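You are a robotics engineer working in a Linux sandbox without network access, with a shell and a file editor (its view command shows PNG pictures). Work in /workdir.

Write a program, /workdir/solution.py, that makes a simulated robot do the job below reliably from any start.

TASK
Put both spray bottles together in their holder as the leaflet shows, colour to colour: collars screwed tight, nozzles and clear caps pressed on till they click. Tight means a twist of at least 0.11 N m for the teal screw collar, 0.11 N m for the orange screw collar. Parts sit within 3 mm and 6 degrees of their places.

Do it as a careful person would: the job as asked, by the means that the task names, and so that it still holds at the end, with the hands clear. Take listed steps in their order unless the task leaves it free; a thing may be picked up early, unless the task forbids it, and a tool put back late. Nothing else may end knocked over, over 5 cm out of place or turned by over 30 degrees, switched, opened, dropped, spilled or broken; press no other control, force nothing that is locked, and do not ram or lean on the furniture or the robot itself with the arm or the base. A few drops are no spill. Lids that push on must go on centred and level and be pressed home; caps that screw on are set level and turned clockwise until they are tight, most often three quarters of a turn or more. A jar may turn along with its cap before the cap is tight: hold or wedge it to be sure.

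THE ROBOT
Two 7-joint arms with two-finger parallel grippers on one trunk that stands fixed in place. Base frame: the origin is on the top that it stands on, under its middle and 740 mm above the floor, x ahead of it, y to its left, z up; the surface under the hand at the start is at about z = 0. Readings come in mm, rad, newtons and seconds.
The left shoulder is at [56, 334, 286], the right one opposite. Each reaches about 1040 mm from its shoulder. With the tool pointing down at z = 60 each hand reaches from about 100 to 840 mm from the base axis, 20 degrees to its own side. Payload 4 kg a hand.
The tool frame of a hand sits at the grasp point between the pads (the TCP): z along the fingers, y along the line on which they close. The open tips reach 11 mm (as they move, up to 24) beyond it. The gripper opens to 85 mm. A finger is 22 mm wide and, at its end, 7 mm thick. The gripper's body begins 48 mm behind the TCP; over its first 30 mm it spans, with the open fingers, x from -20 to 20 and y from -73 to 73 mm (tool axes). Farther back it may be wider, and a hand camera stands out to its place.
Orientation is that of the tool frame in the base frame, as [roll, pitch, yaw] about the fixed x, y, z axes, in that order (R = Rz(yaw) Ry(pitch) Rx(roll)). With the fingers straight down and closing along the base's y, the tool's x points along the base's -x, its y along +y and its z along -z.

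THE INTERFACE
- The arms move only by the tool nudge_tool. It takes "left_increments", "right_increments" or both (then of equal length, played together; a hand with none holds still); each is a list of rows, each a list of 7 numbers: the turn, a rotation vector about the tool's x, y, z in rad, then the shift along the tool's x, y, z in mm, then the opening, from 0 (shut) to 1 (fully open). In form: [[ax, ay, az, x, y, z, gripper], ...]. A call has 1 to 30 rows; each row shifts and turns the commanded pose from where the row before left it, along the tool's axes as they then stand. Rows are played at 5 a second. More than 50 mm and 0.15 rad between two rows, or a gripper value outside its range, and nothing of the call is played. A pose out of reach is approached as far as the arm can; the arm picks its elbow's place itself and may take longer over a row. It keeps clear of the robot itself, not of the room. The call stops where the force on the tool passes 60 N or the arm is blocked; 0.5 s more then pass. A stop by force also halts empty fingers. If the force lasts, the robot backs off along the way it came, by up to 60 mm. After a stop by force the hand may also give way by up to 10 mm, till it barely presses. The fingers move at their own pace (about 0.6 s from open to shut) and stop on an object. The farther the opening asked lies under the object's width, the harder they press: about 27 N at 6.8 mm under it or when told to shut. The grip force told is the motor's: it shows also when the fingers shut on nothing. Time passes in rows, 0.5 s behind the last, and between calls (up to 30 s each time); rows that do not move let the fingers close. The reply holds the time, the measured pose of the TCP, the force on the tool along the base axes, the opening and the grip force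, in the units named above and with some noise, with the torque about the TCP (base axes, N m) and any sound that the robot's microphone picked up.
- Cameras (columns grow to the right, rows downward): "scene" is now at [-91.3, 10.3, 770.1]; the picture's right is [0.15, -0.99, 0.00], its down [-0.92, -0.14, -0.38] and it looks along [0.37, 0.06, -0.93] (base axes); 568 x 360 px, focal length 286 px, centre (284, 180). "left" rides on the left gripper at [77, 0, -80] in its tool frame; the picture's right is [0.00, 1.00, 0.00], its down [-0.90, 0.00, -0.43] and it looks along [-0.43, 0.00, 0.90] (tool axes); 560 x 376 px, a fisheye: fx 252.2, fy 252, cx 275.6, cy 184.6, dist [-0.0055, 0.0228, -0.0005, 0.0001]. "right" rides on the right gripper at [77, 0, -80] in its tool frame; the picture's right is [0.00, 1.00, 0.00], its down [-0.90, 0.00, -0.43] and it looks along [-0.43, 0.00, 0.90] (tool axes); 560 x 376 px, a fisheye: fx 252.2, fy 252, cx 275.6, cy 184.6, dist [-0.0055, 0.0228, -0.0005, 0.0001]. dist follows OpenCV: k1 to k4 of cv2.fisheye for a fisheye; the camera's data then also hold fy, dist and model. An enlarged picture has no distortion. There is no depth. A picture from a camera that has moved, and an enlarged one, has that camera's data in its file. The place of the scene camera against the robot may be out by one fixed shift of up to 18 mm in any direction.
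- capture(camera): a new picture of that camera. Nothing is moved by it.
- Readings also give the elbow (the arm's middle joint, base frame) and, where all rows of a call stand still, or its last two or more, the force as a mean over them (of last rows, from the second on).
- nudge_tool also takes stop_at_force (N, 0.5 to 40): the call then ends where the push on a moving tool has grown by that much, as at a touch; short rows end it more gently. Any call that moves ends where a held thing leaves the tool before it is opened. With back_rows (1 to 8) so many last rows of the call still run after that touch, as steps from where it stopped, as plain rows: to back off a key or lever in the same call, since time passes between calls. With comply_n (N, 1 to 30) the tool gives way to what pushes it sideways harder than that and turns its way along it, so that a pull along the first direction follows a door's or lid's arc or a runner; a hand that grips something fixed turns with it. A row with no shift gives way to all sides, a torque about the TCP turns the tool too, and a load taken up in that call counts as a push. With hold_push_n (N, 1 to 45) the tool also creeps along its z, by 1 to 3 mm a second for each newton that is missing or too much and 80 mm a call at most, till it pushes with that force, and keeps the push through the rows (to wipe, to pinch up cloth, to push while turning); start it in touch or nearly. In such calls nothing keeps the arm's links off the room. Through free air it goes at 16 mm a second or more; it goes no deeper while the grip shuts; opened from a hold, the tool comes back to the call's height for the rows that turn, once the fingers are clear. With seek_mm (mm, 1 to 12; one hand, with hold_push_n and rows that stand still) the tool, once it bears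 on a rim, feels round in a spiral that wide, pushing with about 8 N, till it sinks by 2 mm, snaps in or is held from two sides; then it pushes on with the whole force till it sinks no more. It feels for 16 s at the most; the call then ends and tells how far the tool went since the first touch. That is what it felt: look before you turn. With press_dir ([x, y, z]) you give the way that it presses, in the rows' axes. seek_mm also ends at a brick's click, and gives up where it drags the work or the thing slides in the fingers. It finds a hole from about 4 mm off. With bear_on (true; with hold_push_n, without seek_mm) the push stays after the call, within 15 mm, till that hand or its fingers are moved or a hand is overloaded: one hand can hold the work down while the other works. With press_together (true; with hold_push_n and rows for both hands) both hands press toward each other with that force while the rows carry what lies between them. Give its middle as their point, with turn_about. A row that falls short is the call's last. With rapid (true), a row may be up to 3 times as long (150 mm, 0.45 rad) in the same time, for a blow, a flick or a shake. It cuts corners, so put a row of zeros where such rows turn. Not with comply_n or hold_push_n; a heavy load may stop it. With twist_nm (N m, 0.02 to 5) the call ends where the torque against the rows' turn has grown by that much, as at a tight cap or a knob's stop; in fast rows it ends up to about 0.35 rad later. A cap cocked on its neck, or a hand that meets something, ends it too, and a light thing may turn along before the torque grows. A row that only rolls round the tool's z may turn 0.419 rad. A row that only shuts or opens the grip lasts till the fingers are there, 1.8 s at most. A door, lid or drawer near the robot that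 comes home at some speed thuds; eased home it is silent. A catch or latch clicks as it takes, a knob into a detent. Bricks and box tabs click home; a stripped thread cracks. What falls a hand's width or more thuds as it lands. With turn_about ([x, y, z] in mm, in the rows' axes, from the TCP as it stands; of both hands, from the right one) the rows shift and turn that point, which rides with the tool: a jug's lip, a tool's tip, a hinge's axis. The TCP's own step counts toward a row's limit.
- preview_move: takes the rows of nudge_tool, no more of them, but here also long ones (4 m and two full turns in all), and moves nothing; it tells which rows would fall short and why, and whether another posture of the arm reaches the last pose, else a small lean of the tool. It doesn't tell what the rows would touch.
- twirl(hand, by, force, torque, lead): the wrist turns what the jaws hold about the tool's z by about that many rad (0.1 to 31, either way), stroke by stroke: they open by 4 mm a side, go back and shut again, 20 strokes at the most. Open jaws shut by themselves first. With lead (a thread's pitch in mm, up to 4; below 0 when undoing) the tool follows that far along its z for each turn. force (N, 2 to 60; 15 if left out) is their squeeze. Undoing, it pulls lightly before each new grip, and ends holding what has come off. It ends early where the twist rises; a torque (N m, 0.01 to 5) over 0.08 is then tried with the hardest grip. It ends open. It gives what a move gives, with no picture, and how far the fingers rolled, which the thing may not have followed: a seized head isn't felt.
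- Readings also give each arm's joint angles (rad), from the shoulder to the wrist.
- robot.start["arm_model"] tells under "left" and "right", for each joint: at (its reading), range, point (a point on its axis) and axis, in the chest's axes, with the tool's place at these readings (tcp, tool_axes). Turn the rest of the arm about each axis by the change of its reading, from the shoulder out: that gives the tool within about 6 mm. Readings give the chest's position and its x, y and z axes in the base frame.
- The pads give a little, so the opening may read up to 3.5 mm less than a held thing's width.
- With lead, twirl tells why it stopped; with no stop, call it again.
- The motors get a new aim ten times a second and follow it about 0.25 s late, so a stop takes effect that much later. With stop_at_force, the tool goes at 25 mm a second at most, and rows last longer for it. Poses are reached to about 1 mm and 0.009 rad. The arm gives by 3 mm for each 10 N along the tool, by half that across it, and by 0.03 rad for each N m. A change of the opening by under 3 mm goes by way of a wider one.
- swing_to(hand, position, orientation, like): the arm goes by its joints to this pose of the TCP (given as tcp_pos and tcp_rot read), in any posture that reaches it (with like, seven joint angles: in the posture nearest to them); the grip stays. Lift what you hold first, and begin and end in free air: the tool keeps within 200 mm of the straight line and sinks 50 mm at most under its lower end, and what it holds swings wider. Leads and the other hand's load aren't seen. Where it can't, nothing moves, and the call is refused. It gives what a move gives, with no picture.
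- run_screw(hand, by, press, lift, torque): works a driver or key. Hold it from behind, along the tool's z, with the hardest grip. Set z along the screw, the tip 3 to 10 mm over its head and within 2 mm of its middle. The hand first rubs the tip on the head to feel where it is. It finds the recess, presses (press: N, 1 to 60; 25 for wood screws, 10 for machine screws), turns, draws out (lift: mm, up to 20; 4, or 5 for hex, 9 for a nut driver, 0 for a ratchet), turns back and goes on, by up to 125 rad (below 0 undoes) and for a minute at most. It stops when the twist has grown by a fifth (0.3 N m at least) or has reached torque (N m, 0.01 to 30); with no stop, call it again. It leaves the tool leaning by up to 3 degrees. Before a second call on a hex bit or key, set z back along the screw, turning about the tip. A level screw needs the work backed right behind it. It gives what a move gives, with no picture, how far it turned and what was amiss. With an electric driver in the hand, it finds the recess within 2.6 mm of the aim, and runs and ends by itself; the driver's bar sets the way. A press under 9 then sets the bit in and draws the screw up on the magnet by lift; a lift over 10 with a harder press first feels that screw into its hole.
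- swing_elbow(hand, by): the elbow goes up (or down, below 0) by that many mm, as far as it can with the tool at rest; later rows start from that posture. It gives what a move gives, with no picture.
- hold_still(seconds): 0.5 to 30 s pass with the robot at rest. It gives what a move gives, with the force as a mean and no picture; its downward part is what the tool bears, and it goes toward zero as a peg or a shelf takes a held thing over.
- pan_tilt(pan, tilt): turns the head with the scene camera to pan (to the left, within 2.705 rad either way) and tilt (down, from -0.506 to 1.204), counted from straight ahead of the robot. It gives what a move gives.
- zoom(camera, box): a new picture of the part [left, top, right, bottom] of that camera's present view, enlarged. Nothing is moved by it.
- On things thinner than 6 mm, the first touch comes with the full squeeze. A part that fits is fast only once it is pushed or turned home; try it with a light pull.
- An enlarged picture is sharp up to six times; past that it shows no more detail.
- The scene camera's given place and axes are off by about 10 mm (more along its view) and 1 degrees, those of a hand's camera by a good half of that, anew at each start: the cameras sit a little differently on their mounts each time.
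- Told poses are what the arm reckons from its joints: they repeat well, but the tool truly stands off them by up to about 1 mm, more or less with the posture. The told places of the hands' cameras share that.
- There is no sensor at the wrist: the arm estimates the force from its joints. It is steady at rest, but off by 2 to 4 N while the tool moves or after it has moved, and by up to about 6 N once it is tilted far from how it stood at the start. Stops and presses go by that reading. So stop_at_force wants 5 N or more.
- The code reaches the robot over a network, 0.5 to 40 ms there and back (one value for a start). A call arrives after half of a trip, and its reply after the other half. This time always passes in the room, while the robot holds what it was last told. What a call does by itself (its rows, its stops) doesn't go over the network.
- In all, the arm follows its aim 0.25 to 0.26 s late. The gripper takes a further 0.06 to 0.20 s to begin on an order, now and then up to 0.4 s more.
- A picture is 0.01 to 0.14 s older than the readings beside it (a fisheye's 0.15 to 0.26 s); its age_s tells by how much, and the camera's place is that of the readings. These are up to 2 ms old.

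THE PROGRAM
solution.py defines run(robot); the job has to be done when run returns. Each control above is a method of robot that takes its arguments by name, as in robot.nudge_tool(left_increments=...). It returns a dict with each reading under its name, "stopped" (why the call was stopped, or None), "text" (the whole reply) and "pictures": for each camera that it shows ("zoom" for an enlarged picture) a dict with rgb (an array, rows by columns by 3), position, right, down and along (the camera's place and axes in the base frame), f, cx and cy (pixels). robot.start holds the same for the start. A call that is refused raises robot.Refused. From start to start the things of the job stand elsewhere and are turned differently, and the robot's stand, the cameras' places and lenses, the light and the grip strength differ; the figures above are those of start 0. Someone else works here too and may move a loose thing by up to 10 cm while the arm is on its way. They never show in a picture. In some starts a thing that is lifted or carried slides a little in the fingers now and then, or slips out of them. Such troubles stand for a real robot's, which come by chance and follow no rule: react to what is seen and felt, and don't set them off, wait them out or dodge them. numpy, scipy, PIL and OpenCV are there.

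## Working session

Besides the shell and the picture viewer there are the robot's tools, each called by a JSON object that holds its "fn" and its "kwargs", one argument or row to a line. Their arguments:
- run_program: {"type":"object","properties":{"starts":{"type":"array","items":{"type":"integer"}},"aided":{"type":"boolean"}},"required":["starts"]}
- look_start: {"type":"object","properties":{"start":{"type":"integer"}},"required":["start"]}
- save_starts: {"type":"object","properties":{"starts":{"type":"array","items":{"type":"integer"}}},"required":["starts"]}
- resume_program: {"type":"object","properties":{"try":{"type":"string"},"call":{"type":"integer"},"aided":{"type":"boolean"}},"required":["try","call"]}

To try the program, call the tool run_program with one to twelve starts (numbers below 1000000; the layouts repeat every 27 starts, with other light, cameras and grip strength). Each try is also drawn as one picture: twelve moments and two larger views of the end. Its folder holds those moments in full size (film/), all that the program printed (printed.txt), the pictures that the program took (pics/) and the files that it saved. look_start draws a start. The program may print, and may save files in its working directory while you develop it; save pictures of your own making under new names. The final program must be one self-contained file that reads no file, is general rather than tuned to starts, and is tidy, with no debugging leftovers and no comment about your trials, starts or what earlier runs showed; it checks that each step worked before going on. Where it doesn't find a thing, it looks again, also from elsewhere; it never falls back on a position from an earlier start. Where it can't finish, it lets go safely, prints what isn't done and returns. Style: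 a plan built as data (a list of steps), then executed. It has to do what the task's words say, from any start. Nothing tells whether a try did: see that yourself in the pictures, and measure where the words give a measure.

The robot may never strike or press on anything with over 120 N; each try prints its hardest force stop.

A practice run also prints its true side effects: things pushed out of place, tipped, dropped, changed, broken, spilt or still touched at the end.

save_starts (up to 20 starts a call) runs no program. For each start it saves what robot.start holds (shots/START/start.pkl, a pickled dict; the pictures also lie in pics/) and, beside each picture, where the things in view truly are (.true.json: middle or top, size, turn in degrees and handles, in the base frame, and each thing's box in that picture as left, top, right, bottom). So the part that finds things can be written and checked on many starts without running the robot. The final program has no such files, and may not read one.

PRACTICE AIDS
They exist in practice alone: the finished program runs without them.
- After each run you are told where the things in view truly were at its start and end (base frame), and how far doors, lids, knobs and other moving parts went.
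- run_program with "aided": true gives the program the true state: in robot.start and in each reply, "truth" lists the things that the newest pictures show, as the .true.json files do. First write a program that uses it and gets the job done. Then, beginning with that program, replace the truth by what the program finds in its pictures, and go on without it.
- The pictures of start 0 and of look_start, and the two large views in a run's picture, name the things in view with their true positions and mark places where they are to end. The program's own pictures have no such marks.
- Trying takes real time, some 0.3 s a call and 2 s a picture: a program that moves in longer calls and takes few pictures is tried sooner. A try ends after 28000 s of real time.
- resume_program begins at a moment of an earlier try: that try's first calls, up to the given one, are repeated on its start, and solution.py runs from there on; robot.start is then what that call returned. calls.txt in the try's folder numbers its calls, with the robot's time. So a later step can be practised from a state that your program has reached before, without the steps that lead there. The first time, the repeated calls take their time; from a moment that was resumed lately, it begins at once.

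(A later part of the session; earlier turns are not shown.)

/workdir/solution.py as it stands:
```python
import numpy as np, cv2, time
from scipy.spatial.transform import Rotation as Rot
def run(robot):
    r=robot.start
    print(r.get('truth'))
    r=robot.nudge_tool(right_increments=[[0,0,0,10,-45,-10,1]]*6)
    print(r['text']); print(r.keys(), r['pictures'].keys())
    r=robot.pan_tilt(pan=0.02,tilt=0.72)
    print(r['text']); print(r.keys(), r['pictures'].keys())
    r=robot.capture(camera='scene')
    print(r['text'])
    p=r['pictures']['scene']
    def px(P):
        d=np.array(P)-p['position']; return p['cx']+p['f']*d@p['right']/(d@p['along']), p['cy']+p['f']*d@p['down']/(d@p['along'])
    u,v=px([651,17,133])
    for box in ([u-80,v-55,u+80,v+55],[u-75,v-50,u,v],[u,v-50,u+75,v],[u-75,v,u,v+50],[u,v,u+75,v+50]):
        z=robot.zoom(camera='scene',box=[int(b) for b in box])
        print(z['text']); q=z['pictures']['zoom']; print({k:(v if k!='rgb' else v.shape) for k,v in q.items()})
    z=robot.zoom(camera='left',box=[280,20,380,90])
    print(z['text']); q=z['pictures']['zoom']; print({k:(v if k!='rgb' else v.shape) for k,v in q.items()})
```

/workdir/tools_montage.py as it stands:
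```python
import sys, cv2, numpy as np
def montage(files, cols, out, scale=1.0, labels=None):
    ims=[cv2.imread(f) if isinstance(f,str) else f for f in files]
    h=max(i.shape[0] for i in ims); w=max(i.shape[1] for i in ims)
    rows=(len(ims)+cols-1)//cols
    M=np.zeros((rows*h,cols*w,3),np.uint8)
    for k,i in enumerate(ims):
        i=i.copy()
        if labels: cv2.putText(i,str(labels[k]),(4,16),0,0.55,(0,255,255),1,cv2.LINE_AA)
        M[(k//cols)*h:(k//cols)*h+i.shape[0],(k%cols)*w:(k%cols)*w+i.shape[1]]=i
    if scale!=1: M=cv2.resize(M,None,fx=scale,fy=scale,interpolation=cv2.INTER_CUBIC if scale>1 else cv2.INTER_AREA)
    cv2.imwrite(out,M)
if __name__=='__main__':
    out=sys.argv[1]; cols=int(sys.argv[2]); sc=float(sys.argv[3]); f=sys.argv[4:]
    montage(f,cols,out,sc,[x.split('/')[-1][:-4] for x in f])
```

```bash
cd /workdir; ls -R runs/003_start0; cat runs/003_start0/calls.txt; head -c 5000 runs/003_start0/printed.txt | tail -c 2200; python3 tools_montage.py tmp/m.png 2 1.5 runs/003_start0/pics/*zoom*.png
```

```text
runs/003_start0:
calls.txt
film
film.png
pics
printed.txt
solution.py

runs/003_start0/film:
00_0s.png
01_0s.png
02_0s.png
03_4s.png
04_4s.png
05_4s.png
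06_4s.png
07_4s.png
08_4s.png
09_4s.png
10_4s.png
11_4s.png

runs/003_start0/pics:
000_left.json
000_left.png
000_right.json
000_right.png
000_scene.json
000_scene.png
003_scene.json
003_scene.png
004_zoom.json
004_zoom.png
005_zoom.json
005_zoom.png
006_zoom.json
006_zoom.png
007_zoom.json
007_zoom.png
008_zoom.json
008_zoom.png
009_zoom.json
009_zoom.png
1 2.5 s nudge_tool
2 3.8 s pan_tilt
3 3.9 s capture
4 3.9 s zoom
5 3.9 s zoom
6 3.9 s zoom
7 3.9 s zoom
8 3.9 s zoom
9 3.9 s zoom
s allow a turn about the tool's z of: [6.109, 0.0]
chest position: [0.0, -0.1, 285.7]
chest axes: [[1.0, 0.0, 0.0], [0.0, 1.0, 0.0], [0.0, 0.0, 1.0]]
head pan, tilt: [0.15, 1.185]
dict_keys(['stopped', 'text', 'time_s', 'left_tcp_pos', 'left_tcp_rot', 'left_wrist_force', 'left_wrist_torque', 'left_width', 'left_grip_force', 'left_joint angles', 'left_elbow', 'right_tcp_pos', 'right_tcp_rot', 'right_wrist_force', 'right_wrist_torque', 'right_width', 'right_grip_force', 'right_joint angles', 'right_elbow', "right joints allow a turn about the tool's z of", 'chest position', 'chest axes', 'head pan, tilt', 'truth', 'pictures']) dict_keys([])
time_s: 3.8
left_tcp_pos: [449.4, 306.1, 337.4]
left_tcp_rot: [-3.141, 0.002, -3.14]
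left_wrist_force: [-0.4, 0.0, 0.0]
left_wrist_torque: [-0.04, -0.08, -0.04]
left_width: 85.2
left_grip_force: 0.1
left_joint angles: [-0.826, 0.557, -1.473, 1.52, 0.555, 1.56, 2.505]
left_elbow: [198.7, 497.1, 645.8]
right_tcp_pos: [394.8, -334.7, 318.8]
right_tcp_rot: [-3.141, 0.002, -3.142]
right_wrist_force: [-1.9, -0.8, 0.1]
right_wrist_torque: [0.06, -0.17, 0.17]
right_width: 85.2
right_grip_force: 0.2
right_joint angles: [-0.703, 0.12, -0.764, 1.73, 0.087, 1.325, 3.061]
right_elbow: [91.1, -364.9, 704.2]
chest position: [0.0, -0.1, 285.7]
chest axes: [[1.0, 0.0, 0.0], [0.0, 1.0, 0.0], [0.0, 0.0, 1.0]]
head pan, tilt: [0.019, 0.721]
dict_keys(['stopped', 'text', 'time_s', 'left_tcp_pos', 'left_tcp_rot', 'left_wrist_force', 'left_wrist_torque', 'left_width', 'left_grip_force', 'left_joint angles', 'left_elbow', 'right_tcp_pos', 'right_tcp_rot', 'right_wrist_force', 'right_wrist_torque', 'right_width', 'right_grip_force', 'right_joint angles', 'right_elbow', 'chest position', 'chest axes', 'head pan, tilt', 'truth', 'pictures']) dict_keys([])
taken
3.27 times; it has an f, cx and cy of its own
{'position': array([-51. ,   2.2, 812.3]), 'right': array([ 0.0197, -0.9998,  0.    ]), 'down': array([-0.6595, -0.013 , -0.7515]), 'along': array([ 0.7514,  0.0148, -0.6597]), 'f': 934.8, 'cx': 287.3, 'cy': 137.5, 'age_s': 0.025, 'rgb': (360, 568, 3)}
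7.20 times; it has an f, cx and cy of its own
{'position': array([-51. ,   2.2, 812.3]), 'right': arr
```

View /workdir/tmp/m.png

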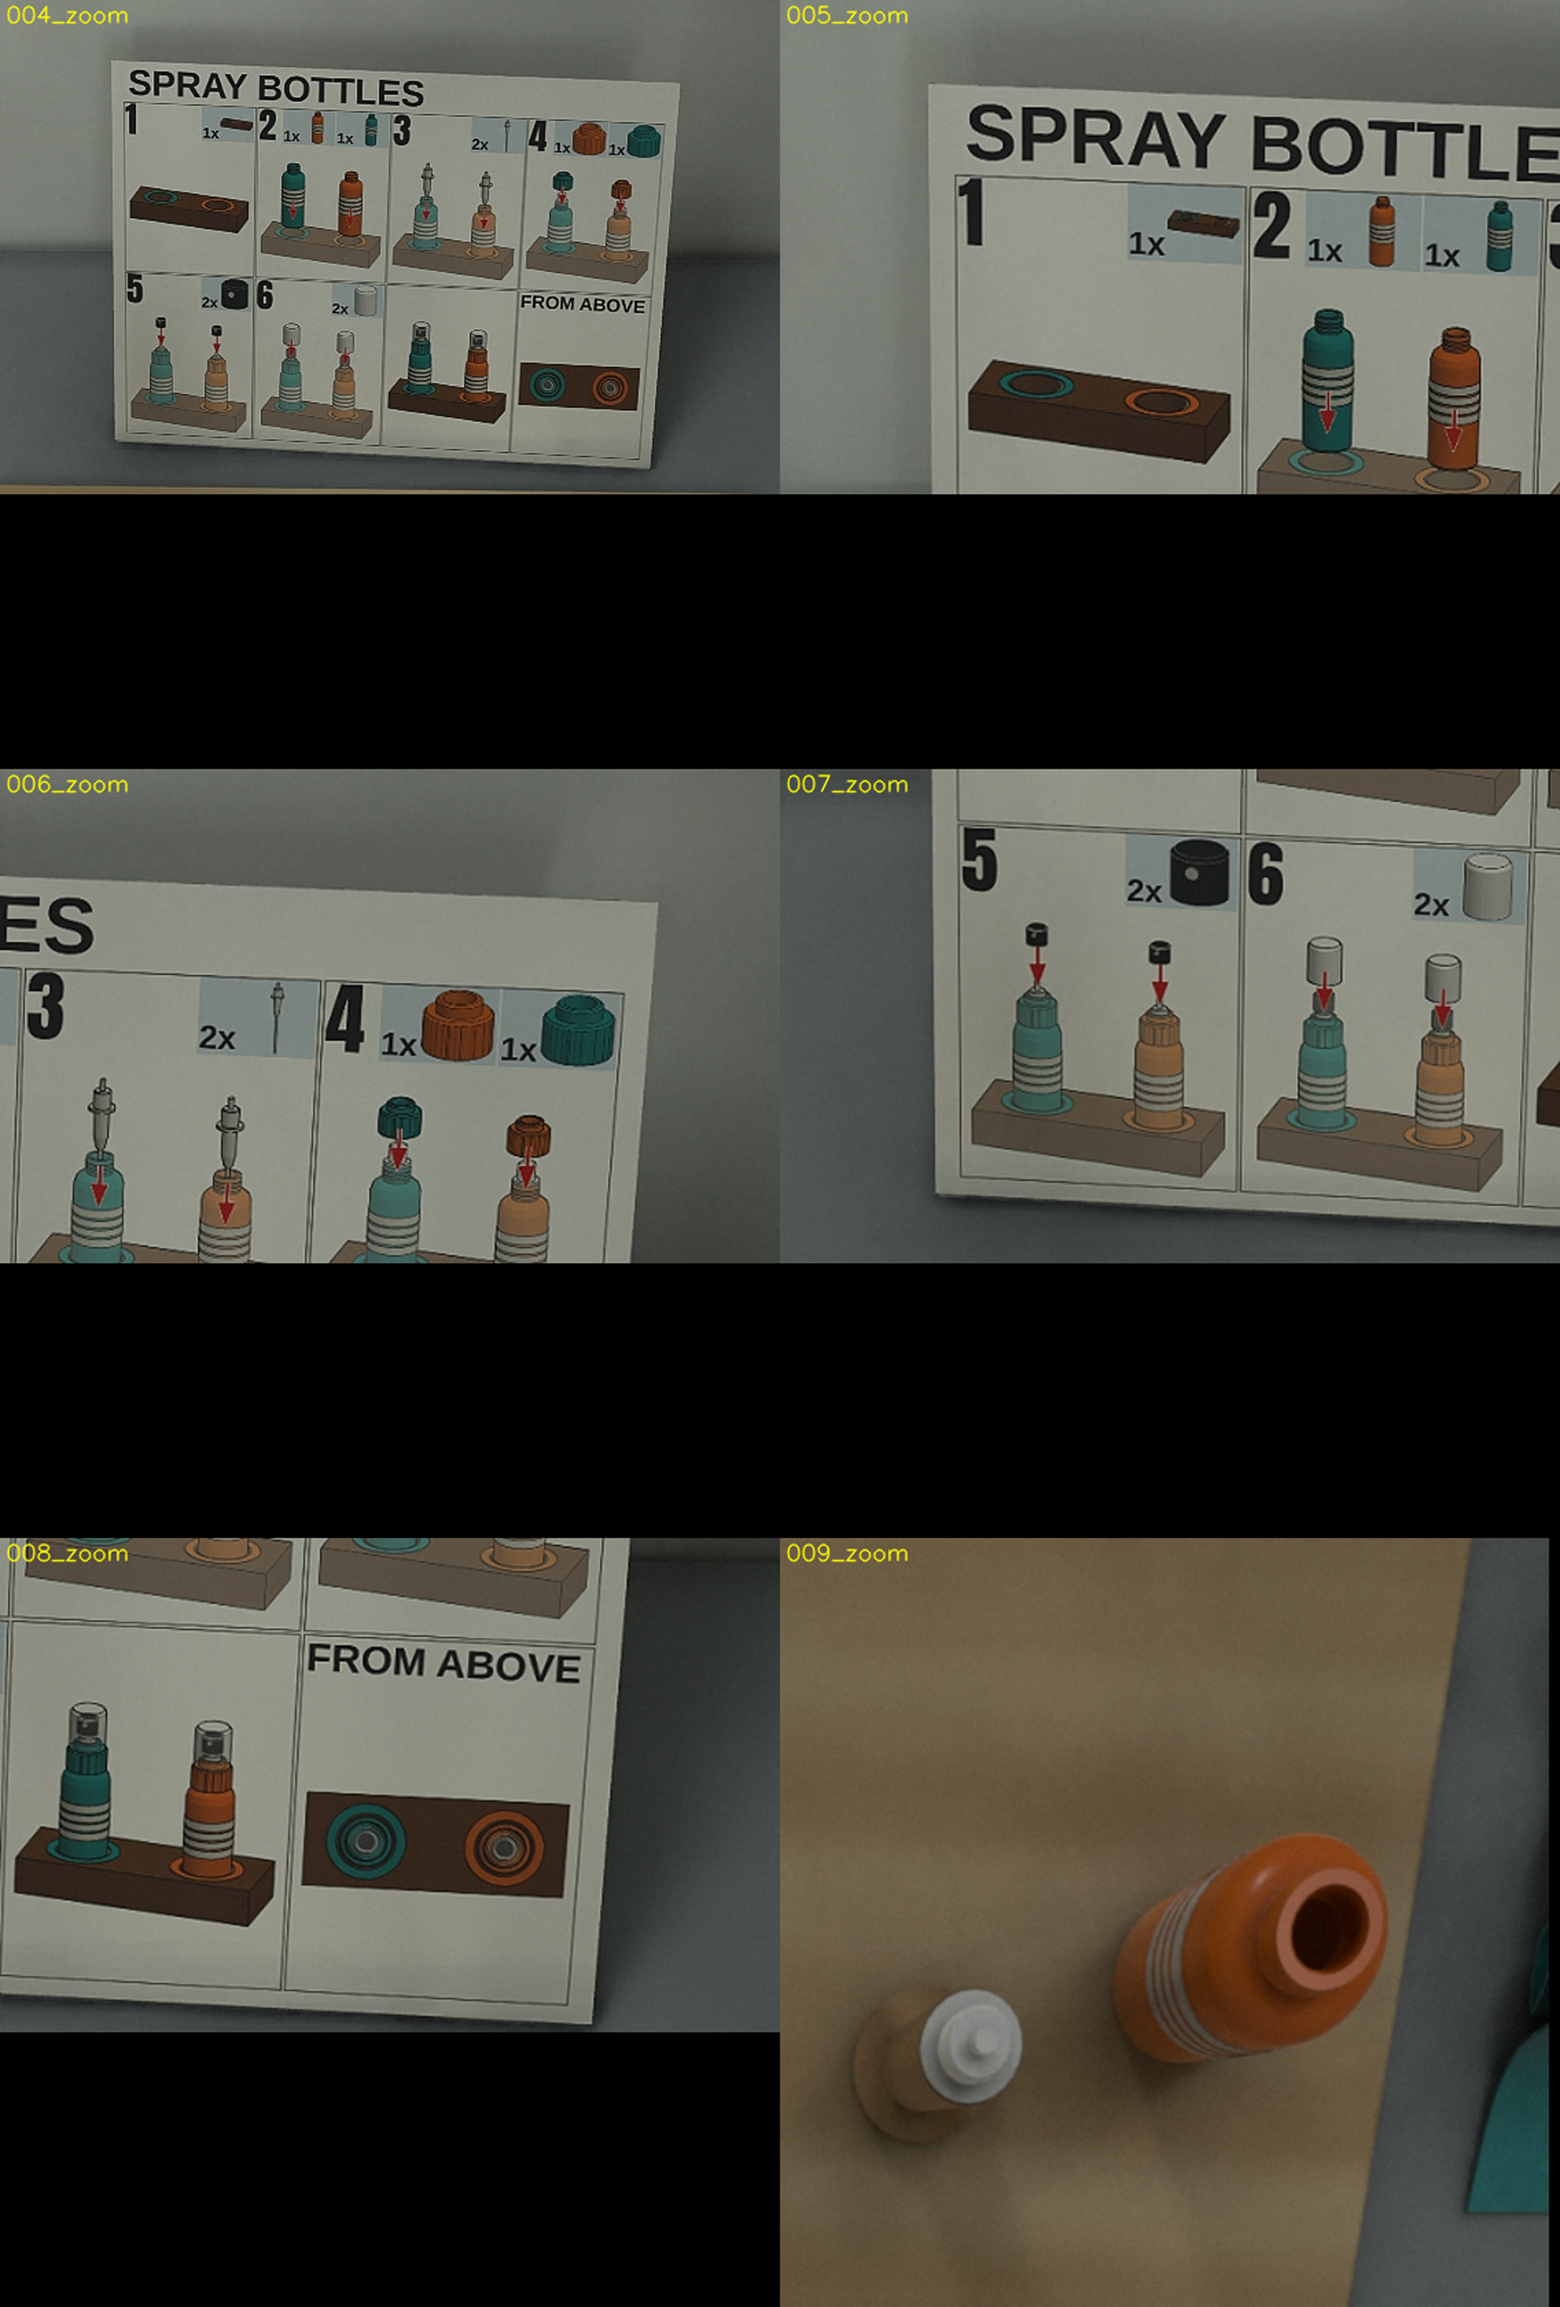

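View /workdir/runs/003_start0/film.png

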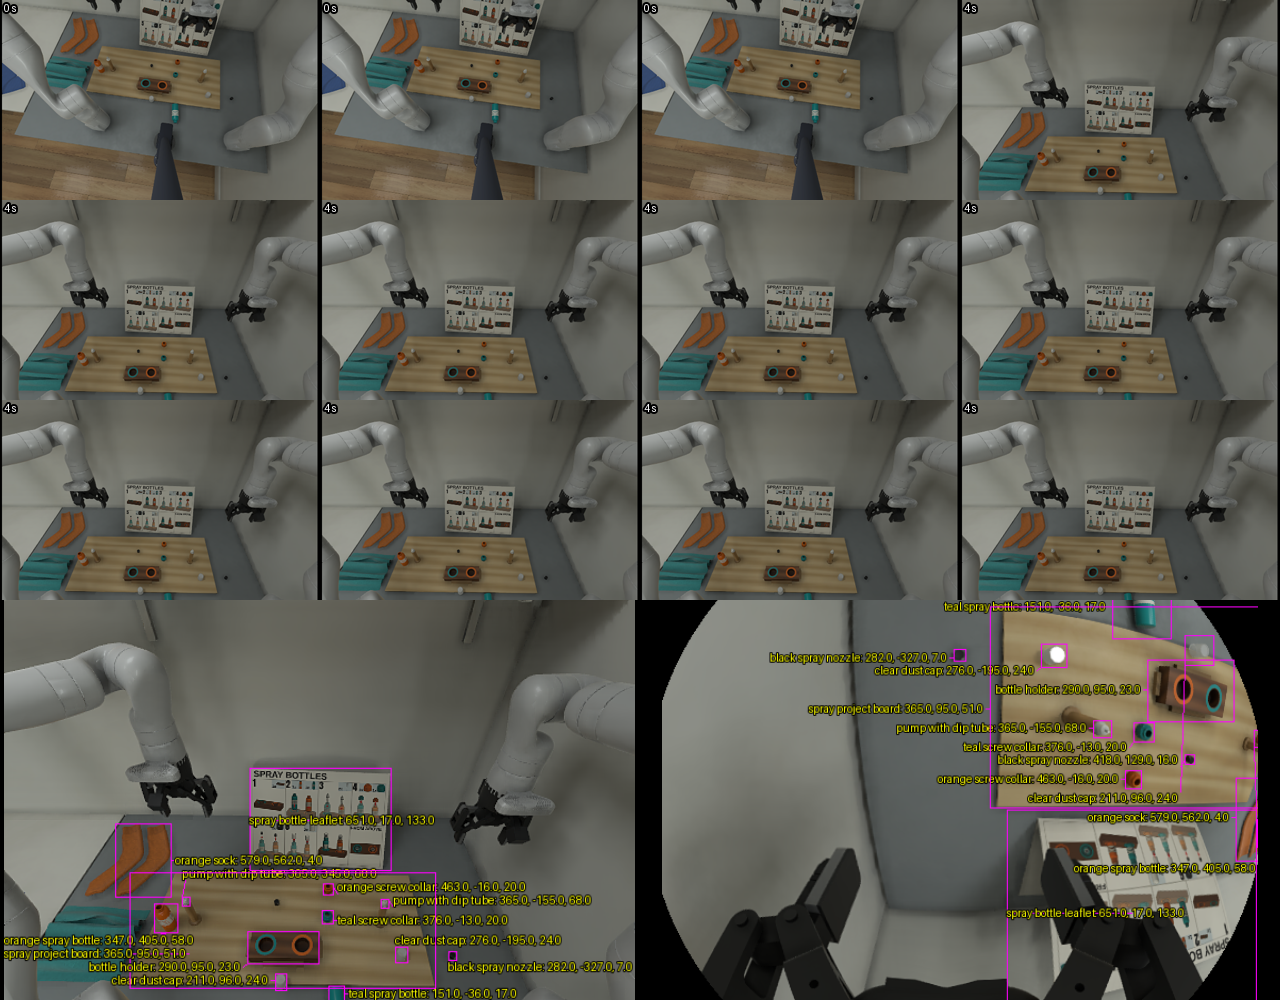

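```bash
cd /workdir; grep -n "allow" runs/003_start0/printed.txt | cut -c1-200; python3 -c "
import cv2; print(cv2.imread('runs/003_start0/film/05_4s.png').shape)"; which gcc g++ cc; python3 -c "import mujoco" ; python3 -c "import torch"; python3 -c "import sklearn"; python3 -c "import matplotlib"; python3 -c "import numba"; python3 --version; lscpu | head -20
```

```text
19:right joints allow a turn about the tool's z of: [6.109, 0.0]
23:dict_keys(['stopped', 'text', 'time_s', 'left_tcp_pos', 'left_tcp_rot', 'left_wrist_force', 'left_wrist_torque', 'left_width', 'left_grip_force', 'left_joint angles', 'left_elbow', 'right_tcp_pos',
(400, 640, 3)
Python 3.13.15which: no gcc in (/usr/local/sbin:/usr/local/bin:/usr/sbin:/usr/bin:/sbin:/bin)
which: no g++ in (/usr/local/sbin:/usr/local/bin:/usr/sbin:/usr/bin:/sbin:/bin)
which: no cc in (/usr/local/sbin:/usr/local/bin:/usr/sbin:/usr/bin:/sbin:/bin)
Traceback (most recent call last):
  File "<string>", line 1, in <module>
    import torch
ModuleNotFoundError: No module named 'torch'
Traceback (most recent call last):
  File "<string>", line 1, in <module>
    import sklearn
ModuleNotFoundError: No module named 'sklearn'
Traceback (most recent call last):
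  File "<string>", line 1, in <module>
    import matplotlib
ModuleNotFoundError: No module named 'matplotlib'
Traceback (most recent call last):
  File "<string>", line 1, in <module>
    import numba
ModuleNotFoundError: No module named 'numba'
bash: lscpu: command not found
```

```bash
cd /workdir; mkdir -p dev; cat > dev/lib0.py <<'E'
import numpy as np, cv2, time, pickle
from scipy.spatial.transform import Rotation as Rot
np.set_printoptions(precision=2, suppress=True, linewidth=160)
def down(yaw, pitch=0.0):
    """yaw (deg): direction of tool x (camera side); pitch: turn about tool y"""
    return (Rot.from_euler('z',yaw,degrees=True)*Rot.from_euler('x',180,degrees=True)*Rot.from_euler('y',pitch,degrees=True)).as_matrix()
class Rig:
    def __init__(s, robot):
        s.robot=robot; s.r=robot.start; s.grip={h:min(1,s.r[h+'_width']/85) for h in('left','right')}; s.log=[]
    def pose(s,h):
        return np.array(s.r[h+'_tcp_pos'],float), Rot.from_euler('xyz',s.r[h+'_tcp_rot']).as_matrix()
    def call(s,name,**k):
        t=time.time(); r=getattr(s.robot,name)(**k)
        if 'left_tcp_pos' in r: s.r=r
        s.dt=time.time()-t
        return r
    def rows(s,p0,R0,p1,R1,g,step=40,turn=0.14):
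        w=Rot.from_matrix(R0.T@R1).as_rotvec()
        n=max(1,int(np.ceil(max(np.linalg.norm(p1-p0)/step,np.linalg.norm(w)/turn))))
        out=[];R=R0
        for i in range(n):
            out.append([*(w/n),*(R.T@(p1-p0)/n),g]); R=R@Rot.from_rotvec(w/n).as_matrix()
        return [[float(x) for x in r] for r in out]
    def move(s,h,p=None,R=None,g=None,step=40,turn=0.14,still=0,**k):
        p0,R0=s.pose(h)
        p=p0 if p is None else np.array(p,float); R=R0 if R is None else R
        if g is not None: s.grip[h]=g
        rows=s.rows(p0,R0,p,R,s.grip[h],step,turn)+[[0,0,0,0,0,0,s.grip[h]]]*still
        for i in range(0,len(rows),30):
            r=s.call('nudge_tool',**{h+'_increments':rows[i:i+30]},**k)
            if r['stopped']: break
        p1,R1=s.pose(h)
        print(f"t{r['time_s']} {h} to {p} err {p1-p} rot {np.degrees(Rot.from_matrix(R.T@R1).as_rotvec())} F {r[h+'_wrist_force']} T {r[h+'_wrist_torque']} w {r[h+'_width']} gf {r[h+'_grip_force']} q7 {r[h+'_joint angles'][6]} stop {r['stopped']} real {s.dt:.1f}", s.extra(r))
        return r
    def extra(s,r):
        return [l for l in r['text'].split('\n') if not l.startswith(('time_s','left_','right_','chest','head pan','left joints','right joints'))]
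    def setgrip(s,h,g):
        s.grip[h]=g
        r=s.call('nudge_tool',**{h+'_increments':[[0,0,0,0,0,0,g]]})
        print(f"t{r['time_s']} {h} grip {g:.3f} w {r[h+'_width']} gf {r[h+'_grip_force']} F {r[h+'_wrist_force']} pos {r[h+'_tcp_pos']}", s.extra(r))
        return r
    def cam(s,h):
        p,R=s.pose(h)
        A=np.array([[0,1,0],[-0.9024,0,-0.4309],[-0.4309,0,0.9024]]).T
        return p+R@np.array([77,0,-80.]), R@A
    def zoom_at(s,h,P,half):
        c,C=s.cam(h); d=C.T@(np.array(P,float)-c)
        th=np.arctan2(np.hypot(d[0],d[1]),d[2]); k=252*th*(1-0.0055*th**2+0.0228*th**4)/max(np.hypot(d[0],d[1]),1e-9)
        u,v=275.6+k*d[0],184.6+k*d[1]; a=252*half/np.linalg.norm(d)
        r=s.call('zoom',camera=h,box=[float(x) for x in (max(0,u-a),max(0,v-a),min(560,u+a),min(376,v+a))])
        z=r['pictures']['zoom']; print('zoom',r['text'],z['rgb'].shape,z['f'],z['cx'],z['cy'],f'real {s.dt:.1f}')
        s.log.append((h,s.pose(h),z)); return r
    def shot(s,h):
        r=s.call('capture',camera=h); s.log.append((h,s.pose(h) if h!='scene' else None,r['pictures'][h])); return r
def show(r,*names):
    for t in r.get('truth',[]):
        if any(n in t['name'] for n in names): print('   TRUTH',{k:v for k,v in t.items() if k not in('size','box')})
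E
cat > dev/e1.py <<'E'
def run(robot):
    g=Rig(robot); h='right'
    g.move('left',[400,400,330],down(180))
    g.move(h,[300,-200,260],down(180))
    g.move(h,[300,-200,260],down(180))
    g.move(h,[300,-200,260],down(180))
    for d in (0.2,0.2,0.2,0.5,0.5,1,-1,-0.5,-0.5):
        r=g.call('nudge_tool',right_increments=[[0,0,0,d,0,0,1]]); print(d,r['right_tcp_pos'],r['right_tcp_rot'],g.dt)
    for i in range(3):
        r=g.call('nudge_tool',right_increments=[[0,0,0,0,0,0,1]]); print(0,r['right_tcp_pos'],g.dt)
    print(g.call('preview_move',right_increments=[[0,0,0,0,0,100,1],[0,0,0,300,0,0,1]]))
    print(g.call('preview_move',right_increments=[[0,0,0,0,0,100,1],[0,0,-3,0,0,0,1]])['text'])
    print(g.call('preview_move',right_increments=[[0,0,0,0,0,100,1],[0,0,3,0,0,0,1]])['text'])
    g.move(h,[290,-55,130],down(180)); g.shot(h); g.zoom_at(h,[290,-55,37],100); g.zoom_at(h,[290,-95,37],35)
    g.move(h,[290,-55,200],down(180))
    g.move(h,[335,-184,170],down(180)); g.zoom_at(h,[335,-184,100],25)
    g.move(h,[365,-305,170],down(180)); g.zoom_at(h,[365,-305,105],25)
    g.move(h,[301,-227,170],down(180));g.move(h,[301,-227,140],down(180)); g.zoom_at(h,[301,-227,16],25)
    g.move(h,[397,-80,170],down(180));g.move(h,[397,-80,80],down(180)); g.zoom_at(h,[397,-80,20],25)
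    g.move(h,[227,-56,100],down(180)); g.zoom_at(h,[227,-56,24],25)
    g.move(h,[300,-200,260],down(180))
    for yaw in (135,90,45,0,-45,-90): g.move(h,None,down(yaw))
    pickle.dump(g.log,open('log.pkl','wb'))
E
cat dev/lib0.py dev/e1.py > solution.py
```

```text
(no output)
```

{"fn": "run_program", "kwargs": {
  "starts": [1],
  "aided": true
}}

```text
start 1: the program ran to its end; ended at 39 s after 43 calls; force stops 0; side effects: none; picture: runs/004_start1/film.png
truly, at the start (base frame, mm): teal spray bottle middle [449.0, -336.0, 58.0], turned -27.0 degrees; pump with dip tube middle [365.0, -305.0, 68.0], turned -90.0 degrees; orange spray bottle middle [335.0, -184.0, 58.0], turned 92.0 degrees; pump with dip tube middle [365.0, 195.0, 68.0], turned -90.0 degrees; teal screw collar middle [403.0, 4.0, 20.0], turned 177.0 degrees; black spray nozzle middle [301.0, -227.0, 16.0], turned 59.0 degrees; clear dust cap middle [227.0, -56.0, 24.0], turned -25.0 degrees; orange screw collar middle [397.0, -80.0, 20.0], turned -46.0 degrees; black spray nozzle middle [226.0, 253.0, 16.0], turned 50.0 degrees; clear dust cap middle [380.0, 291.0, 24.0], turned -134.0 degrees; spray bottle leaflet middle [656.0, 5.0, 133.0], turned -85.0 degrees; spray project board middle [365.0, -55.0, 51.0], turned -90.0 degrees; bottle holder middle [290.0, -55.0, 23.0], turned -90.0 degrees; orange sock middle [579.0, 412.0, 4.0], its own corners (two of the hem, then the upper outer ends) [[438.0, 449.0, 5.0], [571.0, 347.0, 5.0], [731.0, 419.0, 6.0], [704.0, 470.0, 7.0]], the middle of its top edge [550.0, 417.0, 1.0], 100% lying open
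truly, at the end (base frame, mm): teal spray bottle middle [449.0, -336.0, 58.0], turned -27.0 degrees; pump with dip tube middle [365.0, -305.0, 68.0], turned -90.0 degrees; orange spray bottle middle [335.0, -184.0, 58.0], turned 92.0 degrees; pump with dip tube middle [365.0, 195.0, 68.0], turned -90.0 degrees; teal screw collar middle [403.0, 4.0, 20.0], turned 177.0 degrees; black spray nozzle middle [301.0, -227.0, 16.0], turned 59.0 degrees; clear dust cap middle [227.0, -56.0, 24.0], turned -25.0 degrees; orange screw collar middle [397.0, -80.0, 20.0], turned -46.0 degrees; black spray nozzle middle [226.0, 253.0, 16.0], turned 50.0 degrees; clear dust cap middle [380.0, 291.0, 24.0], turned -134.0 degrees; bottle holder middle [290.0, -55.0, 23.0], turned -90.0 degrees; spray project board middle [365.0, -55.0, 51.0], turned -90.0 degrees; teal tea towel middle [307.0, 457.0, 9.0], its own corners [[204.0, 579.0, 1.0], [216.0, 335.0, 1.0], [396.0, 332.0, 2.0], [406.0, 577.0, 1.0]], 53% lying open; orange sock middle [579.0, 412.0, 4.0], its own corners (two of the hem, then the upper outer ends) [[438.0, 449.0, 5.0], [571.0, 347.0, 5.0], [731.0, 419.0, 6.0], [704.0, 470.0, 7.0]], the middle of its top edge [550.0, 417.0, 1.0], 100% lying open; orange sock middle [579.0, 500.0, 4.0], its own corners (two of the hem, then the upper outer ends) [[438.0, 537.0, 5.0], [571.0, 435.0, 5.0], [731.0, 507.0, 6.0], [704.0, 558.0, 7.0]], the middle of its top edge [550.0, 505.0, 1.0], 100% lying open; spray bottle leaflet middle [656.0, 5.0, 133.0], turned -85.0 degrees
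.826 stop None real 1.1 []
t25.5 right to [397. -80.  80.] err [0.7 0.2 0.1] rot [-0.09 -0.    0.09] F [0.4, -0.9, -0.4] T [-0.09, -0.03, -0.04] w 85.0 gf 0.1 q7 -2.728 stop None real 0.9 []
zoom 6.92 times; it has an f, cx and cy of its own (560, 560, 3) 1746.3 283.3 183.6 real 1.2
t27.7 right to [227. -56. 100.] err [ 5.2 -0.8 -0.9] rot [-0.21 -0.29  0.09] F [0.5, -1.9, 0.3] T [0.17, 0.09, 0.03] w 85.0 gf 0.1 q7 -3.053 stop None real 1.7 ["right hand out of reach, approached as far as the arm can: row 5 (row 5: the arm would meet the robot's body; short by 6.0 mm and 0.0 rad)"]
zoom 7.47 times; it has an f, cx and cy of its own (560, 560, 3) 1884.7 273.7 306.7 real 1.6
t29.4 right to [ 300. -200.  260.] err [ 0.4 -0.1 -0.4] rot [-0.32  0.23  0.02] F [-0.6, -1.3, 0.3] T [0.22, -0.07, -0.19] w 85.0 gf 0.1 q7 -2.723 stop None real 1.5 []
t31.2 right to [ 300.4 -200.1  259.6] err [0.4 0.7 0.6] rot [-0.02 -0.52 -0.1 ] F [0.3, 1.2, 0.1] T [-0.29, 0.18, -0.06] w 85.0 gf 0.2 q7 -3.061 stop None real 1.3 []
t32.3 right to [ 300.8 -199.4  260.2] err [ 0.1 -2.2 -1.2] rot [ -0.15  -0.2  -30.38] F [-1.7, -0.3, -1.2] T [-0.08, -0.26, 0.01] w 85.0 gf 0.1 q7 -3.058 stop None real 0.8 ['right hand out of reach, approached as far as the arm can: row 3 (row 3: joint 6, 7 at its end (1 is at the shoulder); short by 2.0 mm and 0.14 rad)']
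t33.0 right to [ 300.9 -201.6  259. ] err [-1.  -1.1 -0.2] rot [ -0.23  -0.14 -74.92] F [-2.1, -1.1, -0.4] T [-0.02, -0.33, -0.09] w 85.0 gf 0.1 q7 -3.061 stop None real 0.6 ['right hand out of reach, approached as far as the arm can: row 1 (row 1: joint 6, 7 at its end (1 is at the shoulder); short by 1.0 mm and 0.122 rad)']
t33.8 right to [ 299.9 -202.7  258.8] err [-0.1 -1.1  0.3] rot [  -0.17    0.03 -119.4 ] F [-1.9, -1.3, 0.1] T [-0.08, -0.23, -0.14] w 85.0 gf 0.1 q7 -3.065 stop None real 1.0 ['right hand out of reach, approached as far as the arm can: row 1 (row 1: joint 6, 7 at its end (1 is at the shoulder); short by 1.0 mm and 0.14 rad)']
t34.5 right to [ 299.8 -203.8  259.1] err [-0.1 -1.  -1.1] rot [  -0.35    0.09 -164.4 ] F [-1.7, -0.8, 0.2] T [0.06, -0.34, -0.15] w 85.0 gf 0.1 q7 -3.061 stop None real 0.8 ['right hand out of reach, approached as far as the arm can: row 1 (row 1: joint 6, 7 at its end (1 is at the shoulder); short by 1.0 mm and 0.122 rad)']
t38.9 right to [ 299.7 -204.8  258. ] err [-0.1  0.4  0.3] rot [ 0.03 -0.23  0.01] F [0.0, -0.3, -0.2] T [0.01, -0.08, -0.02] w 85.0 gf 0.0 q7 -1.272 stop None real 3.4 []
```

```bash
cd /workdir; d=$(ls -d runs/* | tail -1); cut -c1-900 $d/printed.txt; ls $d $d/pics
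```

```text
t2.8 left to [400. 400. 330.] err [0.5 0.  0. ] rot [ 0.21 -0.17  0.09] F [-1.9, -0.6, 0.2] T [0.09, -0.43, -0.1] w 85.0 gf 0.0 q7 3.067 stop None real 1.8 []
t5.0 right to [ 300. -200.  260.] err [-0.2  0.1 -0.5] rot [ 0.21 -0.29 -0.09] F [0.3, -1.3, 0.9] T [0.06, -0.09, -0.13] w 85.0 gf 0.0 q7 -2.916 stop None real 1.8 []
t5.7 right to [ 300. -200.  260.] err [ 0.6  0.  -0.3] rot [ 0.03 -0.   -0.09] F [0.4, -1.3, 0.3] T [0.13, -0.01, -0.22] w 85.0 gf 0.1 q7 -2.896 stop None real 1.1 []
t6.5 right to [ 300. -200.  260.] err [-0.4  0.   0.2] rot [0.03 0.06 0.38] F [0.1, -1.4, 0.2] T [0.21, 0.04, -0.1] w 85.0 gf 0.1 q7 -2.866 stop None real 0.5 []
0.2 [300.0, -200.1, 260.2] [-3.141, -0.001, 3.135] 0.5775558948516846
0.2 [299.7, -200.1, 260.2] [-3.141, -0.001, 3.135] 0.5836467742919922
0.2 [298.9, -200.0, 260.2] [-3.141, 0.0, 3.135] 0.5215022563934326
0.5 [299.1, -200.1, 260.2] [-3.141, 0.0, 3.135] 0.5560007095336914
0.5 [297.9, -199.8, 260.2] [-3.141, 0.0, 3.135] 0.49109554290771484
1 [296.8, -199.9, 260.4] [-3.141, 0.0, 3.135] 0.9989244937896729
-1 [297.8, -200.0, 260.2] [-3.141, 0.0, 3.135] 0.5352957248687744
-0.5 [298.9, -200.0, 260.3] [-3.141, 0.0, 3.135] 0.5333600044250488
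-0.5 [298.8, -200.0, 260.3] [-3.141, 0.0, 3.135] 0.5269308090209961
0 [298.8, -200.0, 260.3] 0.5758523941040039
0 [298.8, -200.0, 260.3] 0.5891010761260986
0 [298.8, -200.0, 260.3] 0.556602954864502
{'stopped': None, 'text': "right hand would fall short: row 2 (row 2: the arm would meet the robot's body; short by 173.0 mm and 0.0 rad; another posture of the arm reaches the last pose)", 'right hand would fall short': "row 2 (row 2: the arm would meet the robot's body; short by 173.0 mm and 0.0 rad; another posture of the arm reaches the last pose)", 'truth': [{'name': 'teal spray bottle', 'centre': [449.0, -336.0, 58.0], 'size': [34.0, 34.0, 98.0], 'yaw': -27.0, 'tilt': 0, 'foot_top_z': [9.0, 107.0]}, {'name': 'pump with dip tube', 'centre': [365.0, -305.0, 68.0], 'size': [18.0, 18.0, 110.0], 'yaw': -90.0, 'tilt': 0, 'foot_top_z': [13.0, 123.0]}, {'name': 'orange spray bottle', 'centre': [335.0, -184.0, 58.0], 'size': [34.0, 34.0, 98.0], 'yaw': 92.0, 'tilt': 0, 'foot_top_z': [9.0, 107.0]}, {'name': 'pump with dip tube', 'centre': [365.0, 195.0, 68.0], 'size': [18.0, 18.0, 110.0], 'ya
every row is in reach
right hand would fall short: row 2 (row 2: joint 6, 7 at its end (1 is at the shoulder); short by 2.0 mm and 1.85 rad; another posture of the arm reaches the last pose)
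t17.1 right to [290. -55. 130.] err [-1.5  0.1  0.6] rot [ 0.09  0.23 -0.21] F [0.9, -1.1, -0.8] T [-0.07, 0.07, -0.09] w 85.0 gf 0.1 q7 -2.915 stop None real 1.4 []
zoom 1.71 times; it has an f, cx and cy of its own (560, 560, 3) 431.4 279.7 292.1 real 1.0
zoom 5.76 times; it has an f, cx and cy of its own (560, 560, 3) 1453.4 599.1 311.2 real 0.9
t18.1 right to [290. -55. 200.] err [ 0.7 -0.5  0.5] rot [-0.38  0.   -0.21] F [-0.1, -1.3, 0.3] T [0.13, -0.04, -0.16] w 85.0 gf 0.0 q7 -2.944 stop None real 0.8 []
t19.5 right to [ 335. -184.  170.] err [-1.4 -0.3  0.2] rot [-0.32  0.17  0.21] F [-0.6, -0.9, 0.2] T [0.15, -0.06, -0.13] w 85.0 gf 0.1 q7 -2.555 stop None real 1.0 []
zoom 7.40 times; it has an f, cx and cy of its own (560, 560, 3) 1865.9 281.2 209.2 real 1.3
t20.9 right to [ 365. -305.  170.] err [1.1 0.1 0.5] rot [ 0.02 -0.29  0.09] F [-0.4, -0.3, -0.9] T [-0.12, -0.13, -0.1] w 85.0 gf 0.0 q7 -2.25 stop None real 1.0 []
zoom 7.15 times; it has an f, cx and cy of its own (560, 560, 3) 1802.7 280.7 217.5 real 1.5
t22.0 right to [ 301. -227.  170.] err [-0.3  0.2 -0.2] rot [ 0.55 -0.4   0.09] F [-0.3, -0.5, -0.5] T [0.05, -0.16, -0.18] w 85.0 gf 0.1 q7 -2.435 stop None real 0.8 []
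t22.8 right to [ 301. -227.  140.] err [0.2 0.2 0.1] rot [-0.03  0.29  0.09] F [0.6, -0.5, -0.4] T [0.02, 0.11, -0.13] w 85.0 gf 0.0 q7 -2.372 stop None real 0.7 []
zoom 8.28 times; it has an f, cx and cy of its own (560, 560, 3) 2089.1 282.4 456.7 real 1.1
t24.3 right to [397. -80. 170.] err [-1.   0.7 -0.6] rot [ 0.09  0.4  -0.38] F [0.3, -1.2, -0.8] T [0.09, -0.01, -0.26] w 85.0 gf 0.0 q7 -2.826 stop None real 1.1 []
t25.5 right to [397. -80.  80.] err [0.7 0.2 0.1] rot [-0.09 -0.    0.09] F [0.4, -0.9, -0.4] T [-0.09, -0.03, -0.04] w 85.0 gf 0.1 q7 -2.728 stop None real 0.9 []
zoom 6.92 times; it has an f, cx and cy of its own (560, 560, 3) 1746.3 283.3 183.6 real 1.2
t27.7 right to [227. -56. 100.] err [ 5.2 -0.8 -0.9] rot [-0.21 -0.29  0.09] F [0.5, -1.9, 0.3] T [0.17, 0.09, 0.03] w 85.0 gf 0.1 q7 -3.053 stop None real 1.7 ["right hand out of reach, approached as far as the arm can: row 5 (row 5: the arm would meet the robot's body; short by 6.0 mm and 0.0 rad)"]
zoom 7.47 times; it has an f, cx and cy of its own (560, 560, 3) 1884.7 273.7 306.7 real 1.6
t29.4 right to [ 300. -200.  260.] err [ 0.4 -0.1 -0.4] rot [-0.32  0.23  0.02] F [-0.6, -1.3, 0.3] T [0.22, -0.07, -0.19] w 85.0 gf 0.1 q7 -2.723 stop None real 1.5 []
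t31.2 right to [ 300.4 -200.1  259.6] err [0.4 0.7 0.6] rot [-0.02 -0.52 -0.1 ] F [0.3, 1.2, 0.1] T [-0.29, 0.18, -0.06] w 85.0 gf 0.2 q7 -3.061 stop None real 1.3 []
t32.3 right to [ 300.8 -199.4  260.2] err [ 0.1 -2.2 -1.2] rot [ -0.15  -0.2  -30.38] F [-1.7, -0.3, -1.2] T [-0.08, -0.26, 0.01] w 85.0 gf 0.1 q7 -3.058 stop None real 0.8 ['right hand out of reach, approached as far as the arm can: row 3 (row 3: joint 6, 7 at its end (1 is at the shoulder); short by 2.0 mm and 0.14 rad)']
t33.0 right to [ 300.9 -201.6  259. ] err [-1.  -1.1 -0.2] rot [ -0.23  -0.14 -74.92] F [-2.1, -1.1, -0.4] T [-0.02, -0.33, -0.09] w 85.0 gf 0.1 q7 -3.061 stop None real 0.6 ['right hand out of reach, approached as far as the arm can: row 1 (row 1: joint 6, 7 at its end (1 is at the shoulder); short by 1.0 mm and 0.122 rad)']
t33.8 right to [ 299.9 -202.7  258.8] err [-0.1 -1.1  0.3] rot [  -0.17    0.03 -119.4 ] F [-1.9, -1.3, 0.1] T [-0.08, -0.23, -0.14] w 85.0 gf 0.1 q7 -3.065 stop None real 1.0 ['right hand out of reach, approached as far as the arm can: row 1 (row 1: joint 6, 7 at its end (1 is at the shoulder); short by 1.0 mm and 0.14 rad)']
t34.5 right to [ 299.8 -203.8  259.1] err [-0.1 -1.  -1.1] rot [  -0.35    0.09 -164.4 ] F [-1.7, -0.8, 0.2] T [0.06, -0.34, -0.15] w 85.0 gf 0.1 q7 -3.061 stop None real 0.8 ['right hand out of reach, approached as far as the arm can: row 1 (row 1: joint 6, 7 at its end (1 is at the shoulder); short by 1.0 mm and 0.122 rad)']
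t38.9 right to [ 299.7 -204.8  258. ] err [-0.1  0.4  0.3] rot [ 0.03 -0.23  0.01] F [0.0, -0.3, -0.2] T [0.01, -0.08, -0.02] w 85.0 gf 0.0 q7 -1.272 stop None real 3.4 []
runs/004_start1:
calls.txt
film
film.png
log.pkl
pics
printed.txt
solution.py

runs/004_start1/pics:
000_left.json
000_left.png
000_right.json
000_right.png
000_scene.json
000_scene.png
024_right.json
024_right.png
025_zoom.json
025_zoom.png
026_zoom.json
026_zoom.png
029_zoom.json
029_zoom.png
032_zoom.json
032_zoom.png
035_zoom.json
035_zoom.png
038_zoom.json
038_zoom.png
041_zoom.json
041_zoom.png
```

```bash
cd /workdir; python3 tools_montage.py tmp/m.png 4 0.75 runs/004_start1/pics/024_right.png runs/004_start1/pics/*zoom*.png
```

```text
(no output)
```

View /workdir/tmp/m.png

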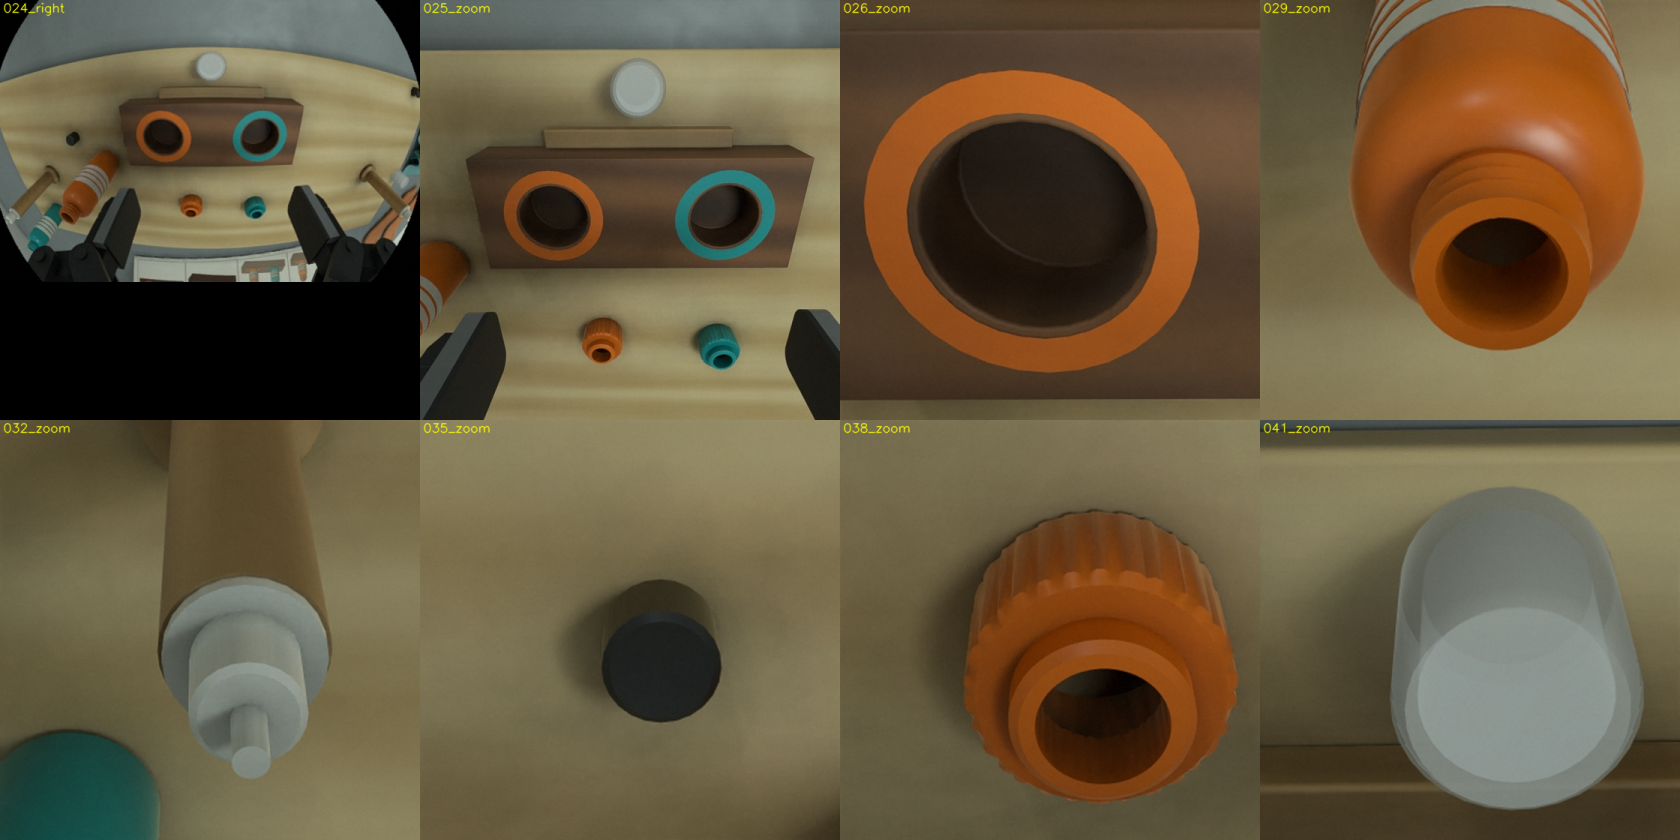

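```bash
cd /workdir; python3 - <<'E'
s=open('dev/lib0.py').read()
s=s.replace("s.log=[]\n","s.log=[]; s.cmd={h:s.pose(h) for h in('left','right')}\n")
s=s.replace("""        p0,R0=s.pose(h)
        p=p0 if p is None""","""        p0,R0=s.cmd[h]
        p=p0 if p is None""")
s=s.replace("""        p1,R1=s.pose(h)
        print(""","""        p1,R1=s.pose(h)
        s.cmd[h]=(p1,R1) if r['stopped'] or 'out of reach' in r['text'] or 'hold_push_n' in k else (p,R)
        print(""")
s=s.replace("q7 {r[h+'_joint angles'][6]}","q {np.array(r[h+'_joint angles'])}")
s=s.replace("    def extra(s,r):","""    def swing(s,h,p,R,like=None):
        k={} if like is None else {'like':like}
        try: r=s.call('swing_to',hand=h,position=[float(x) for x in p],orientation=[float(x) for x in Rot.from_matrix(R).as_euler('xyz')],**k)
        except s.robot.Refused as e: print('REFUSED',e); return None
        s.cmd[h]=(np.array(p,float),R); print(f"t{r['time_s']} swing {h} err {s.pose(h)[0]-p} q {np.array(r[h+'_joint angles'])} elbow {r[h+'_elbow']} real {s.dt:.1f}",s.extra(r)); return r
    def extra(s,r):""")
open('dev/lib0.py','w').write(s)
E
cat > dev/e2.py <<'E'
def run(robot):
    g=Rig(robot); h='right'
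    print(robot.start['left_joint angles'],robot.start['right_joint angles'])
    g.swing('left',[380,280,300],down(-30),[0.1,0.3,0,1.6,0,1.2,0])
    g.swing('right',[380,-280,300],down(30),[0.1,0.3,0,1.6,0,1.2,0])
    g.move(h,[300,-150,260],down(30))
    for i in range(10): g.move(h,[300,-150,260-0.5*i])
    for i in range(6): g.move(h,[300,-150,250-10*i],step=2.5,still=2)
    for i in range(4): g.move(h,[300+0.02*i,-150,200])
    # hand seen from the other hand
    g.move(h,[330,-150,260],down(0)); g.setgrip(h,0.3)
    g.move('left',[330,150,290],down(90,-60))
    g.shot('left'); g.zoom_at('left',[350,-150,330],130)
    g.move(h,None,down(90)); g.zoom_at('left',[330,-150,330],130)
    g.move('left',[380,280,300],down(-30))
    # fingertip length
    g.move(h,[460,-200,200],down(60))
    for w in (0.0,0.3,0.6,1.0):
        g.move(h,[460,-200,45],g=w)
        g.move(h,[460,-200,10],step=2,stop_at_force=6)
        r=g.call('hold_still',seconds=0.5); print(r['right_tcp_pos'],r['right_wrist_force'])
        r=g.call('nudge_tool',right_increments=[[0,0,0,0,0,-10,w]]); print('up 10',r['right_tcp_pos'],r['right_tcp_rot'],r['right_wrist_force']); g.cmd[h]=g.pose(h)
        g.shot(h)
    pickle.dump(g.log,open('log.pkl','wb'))
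E
cat dev/lib0.py dev/e2.py > solution.py
```

```text
(no output)
```

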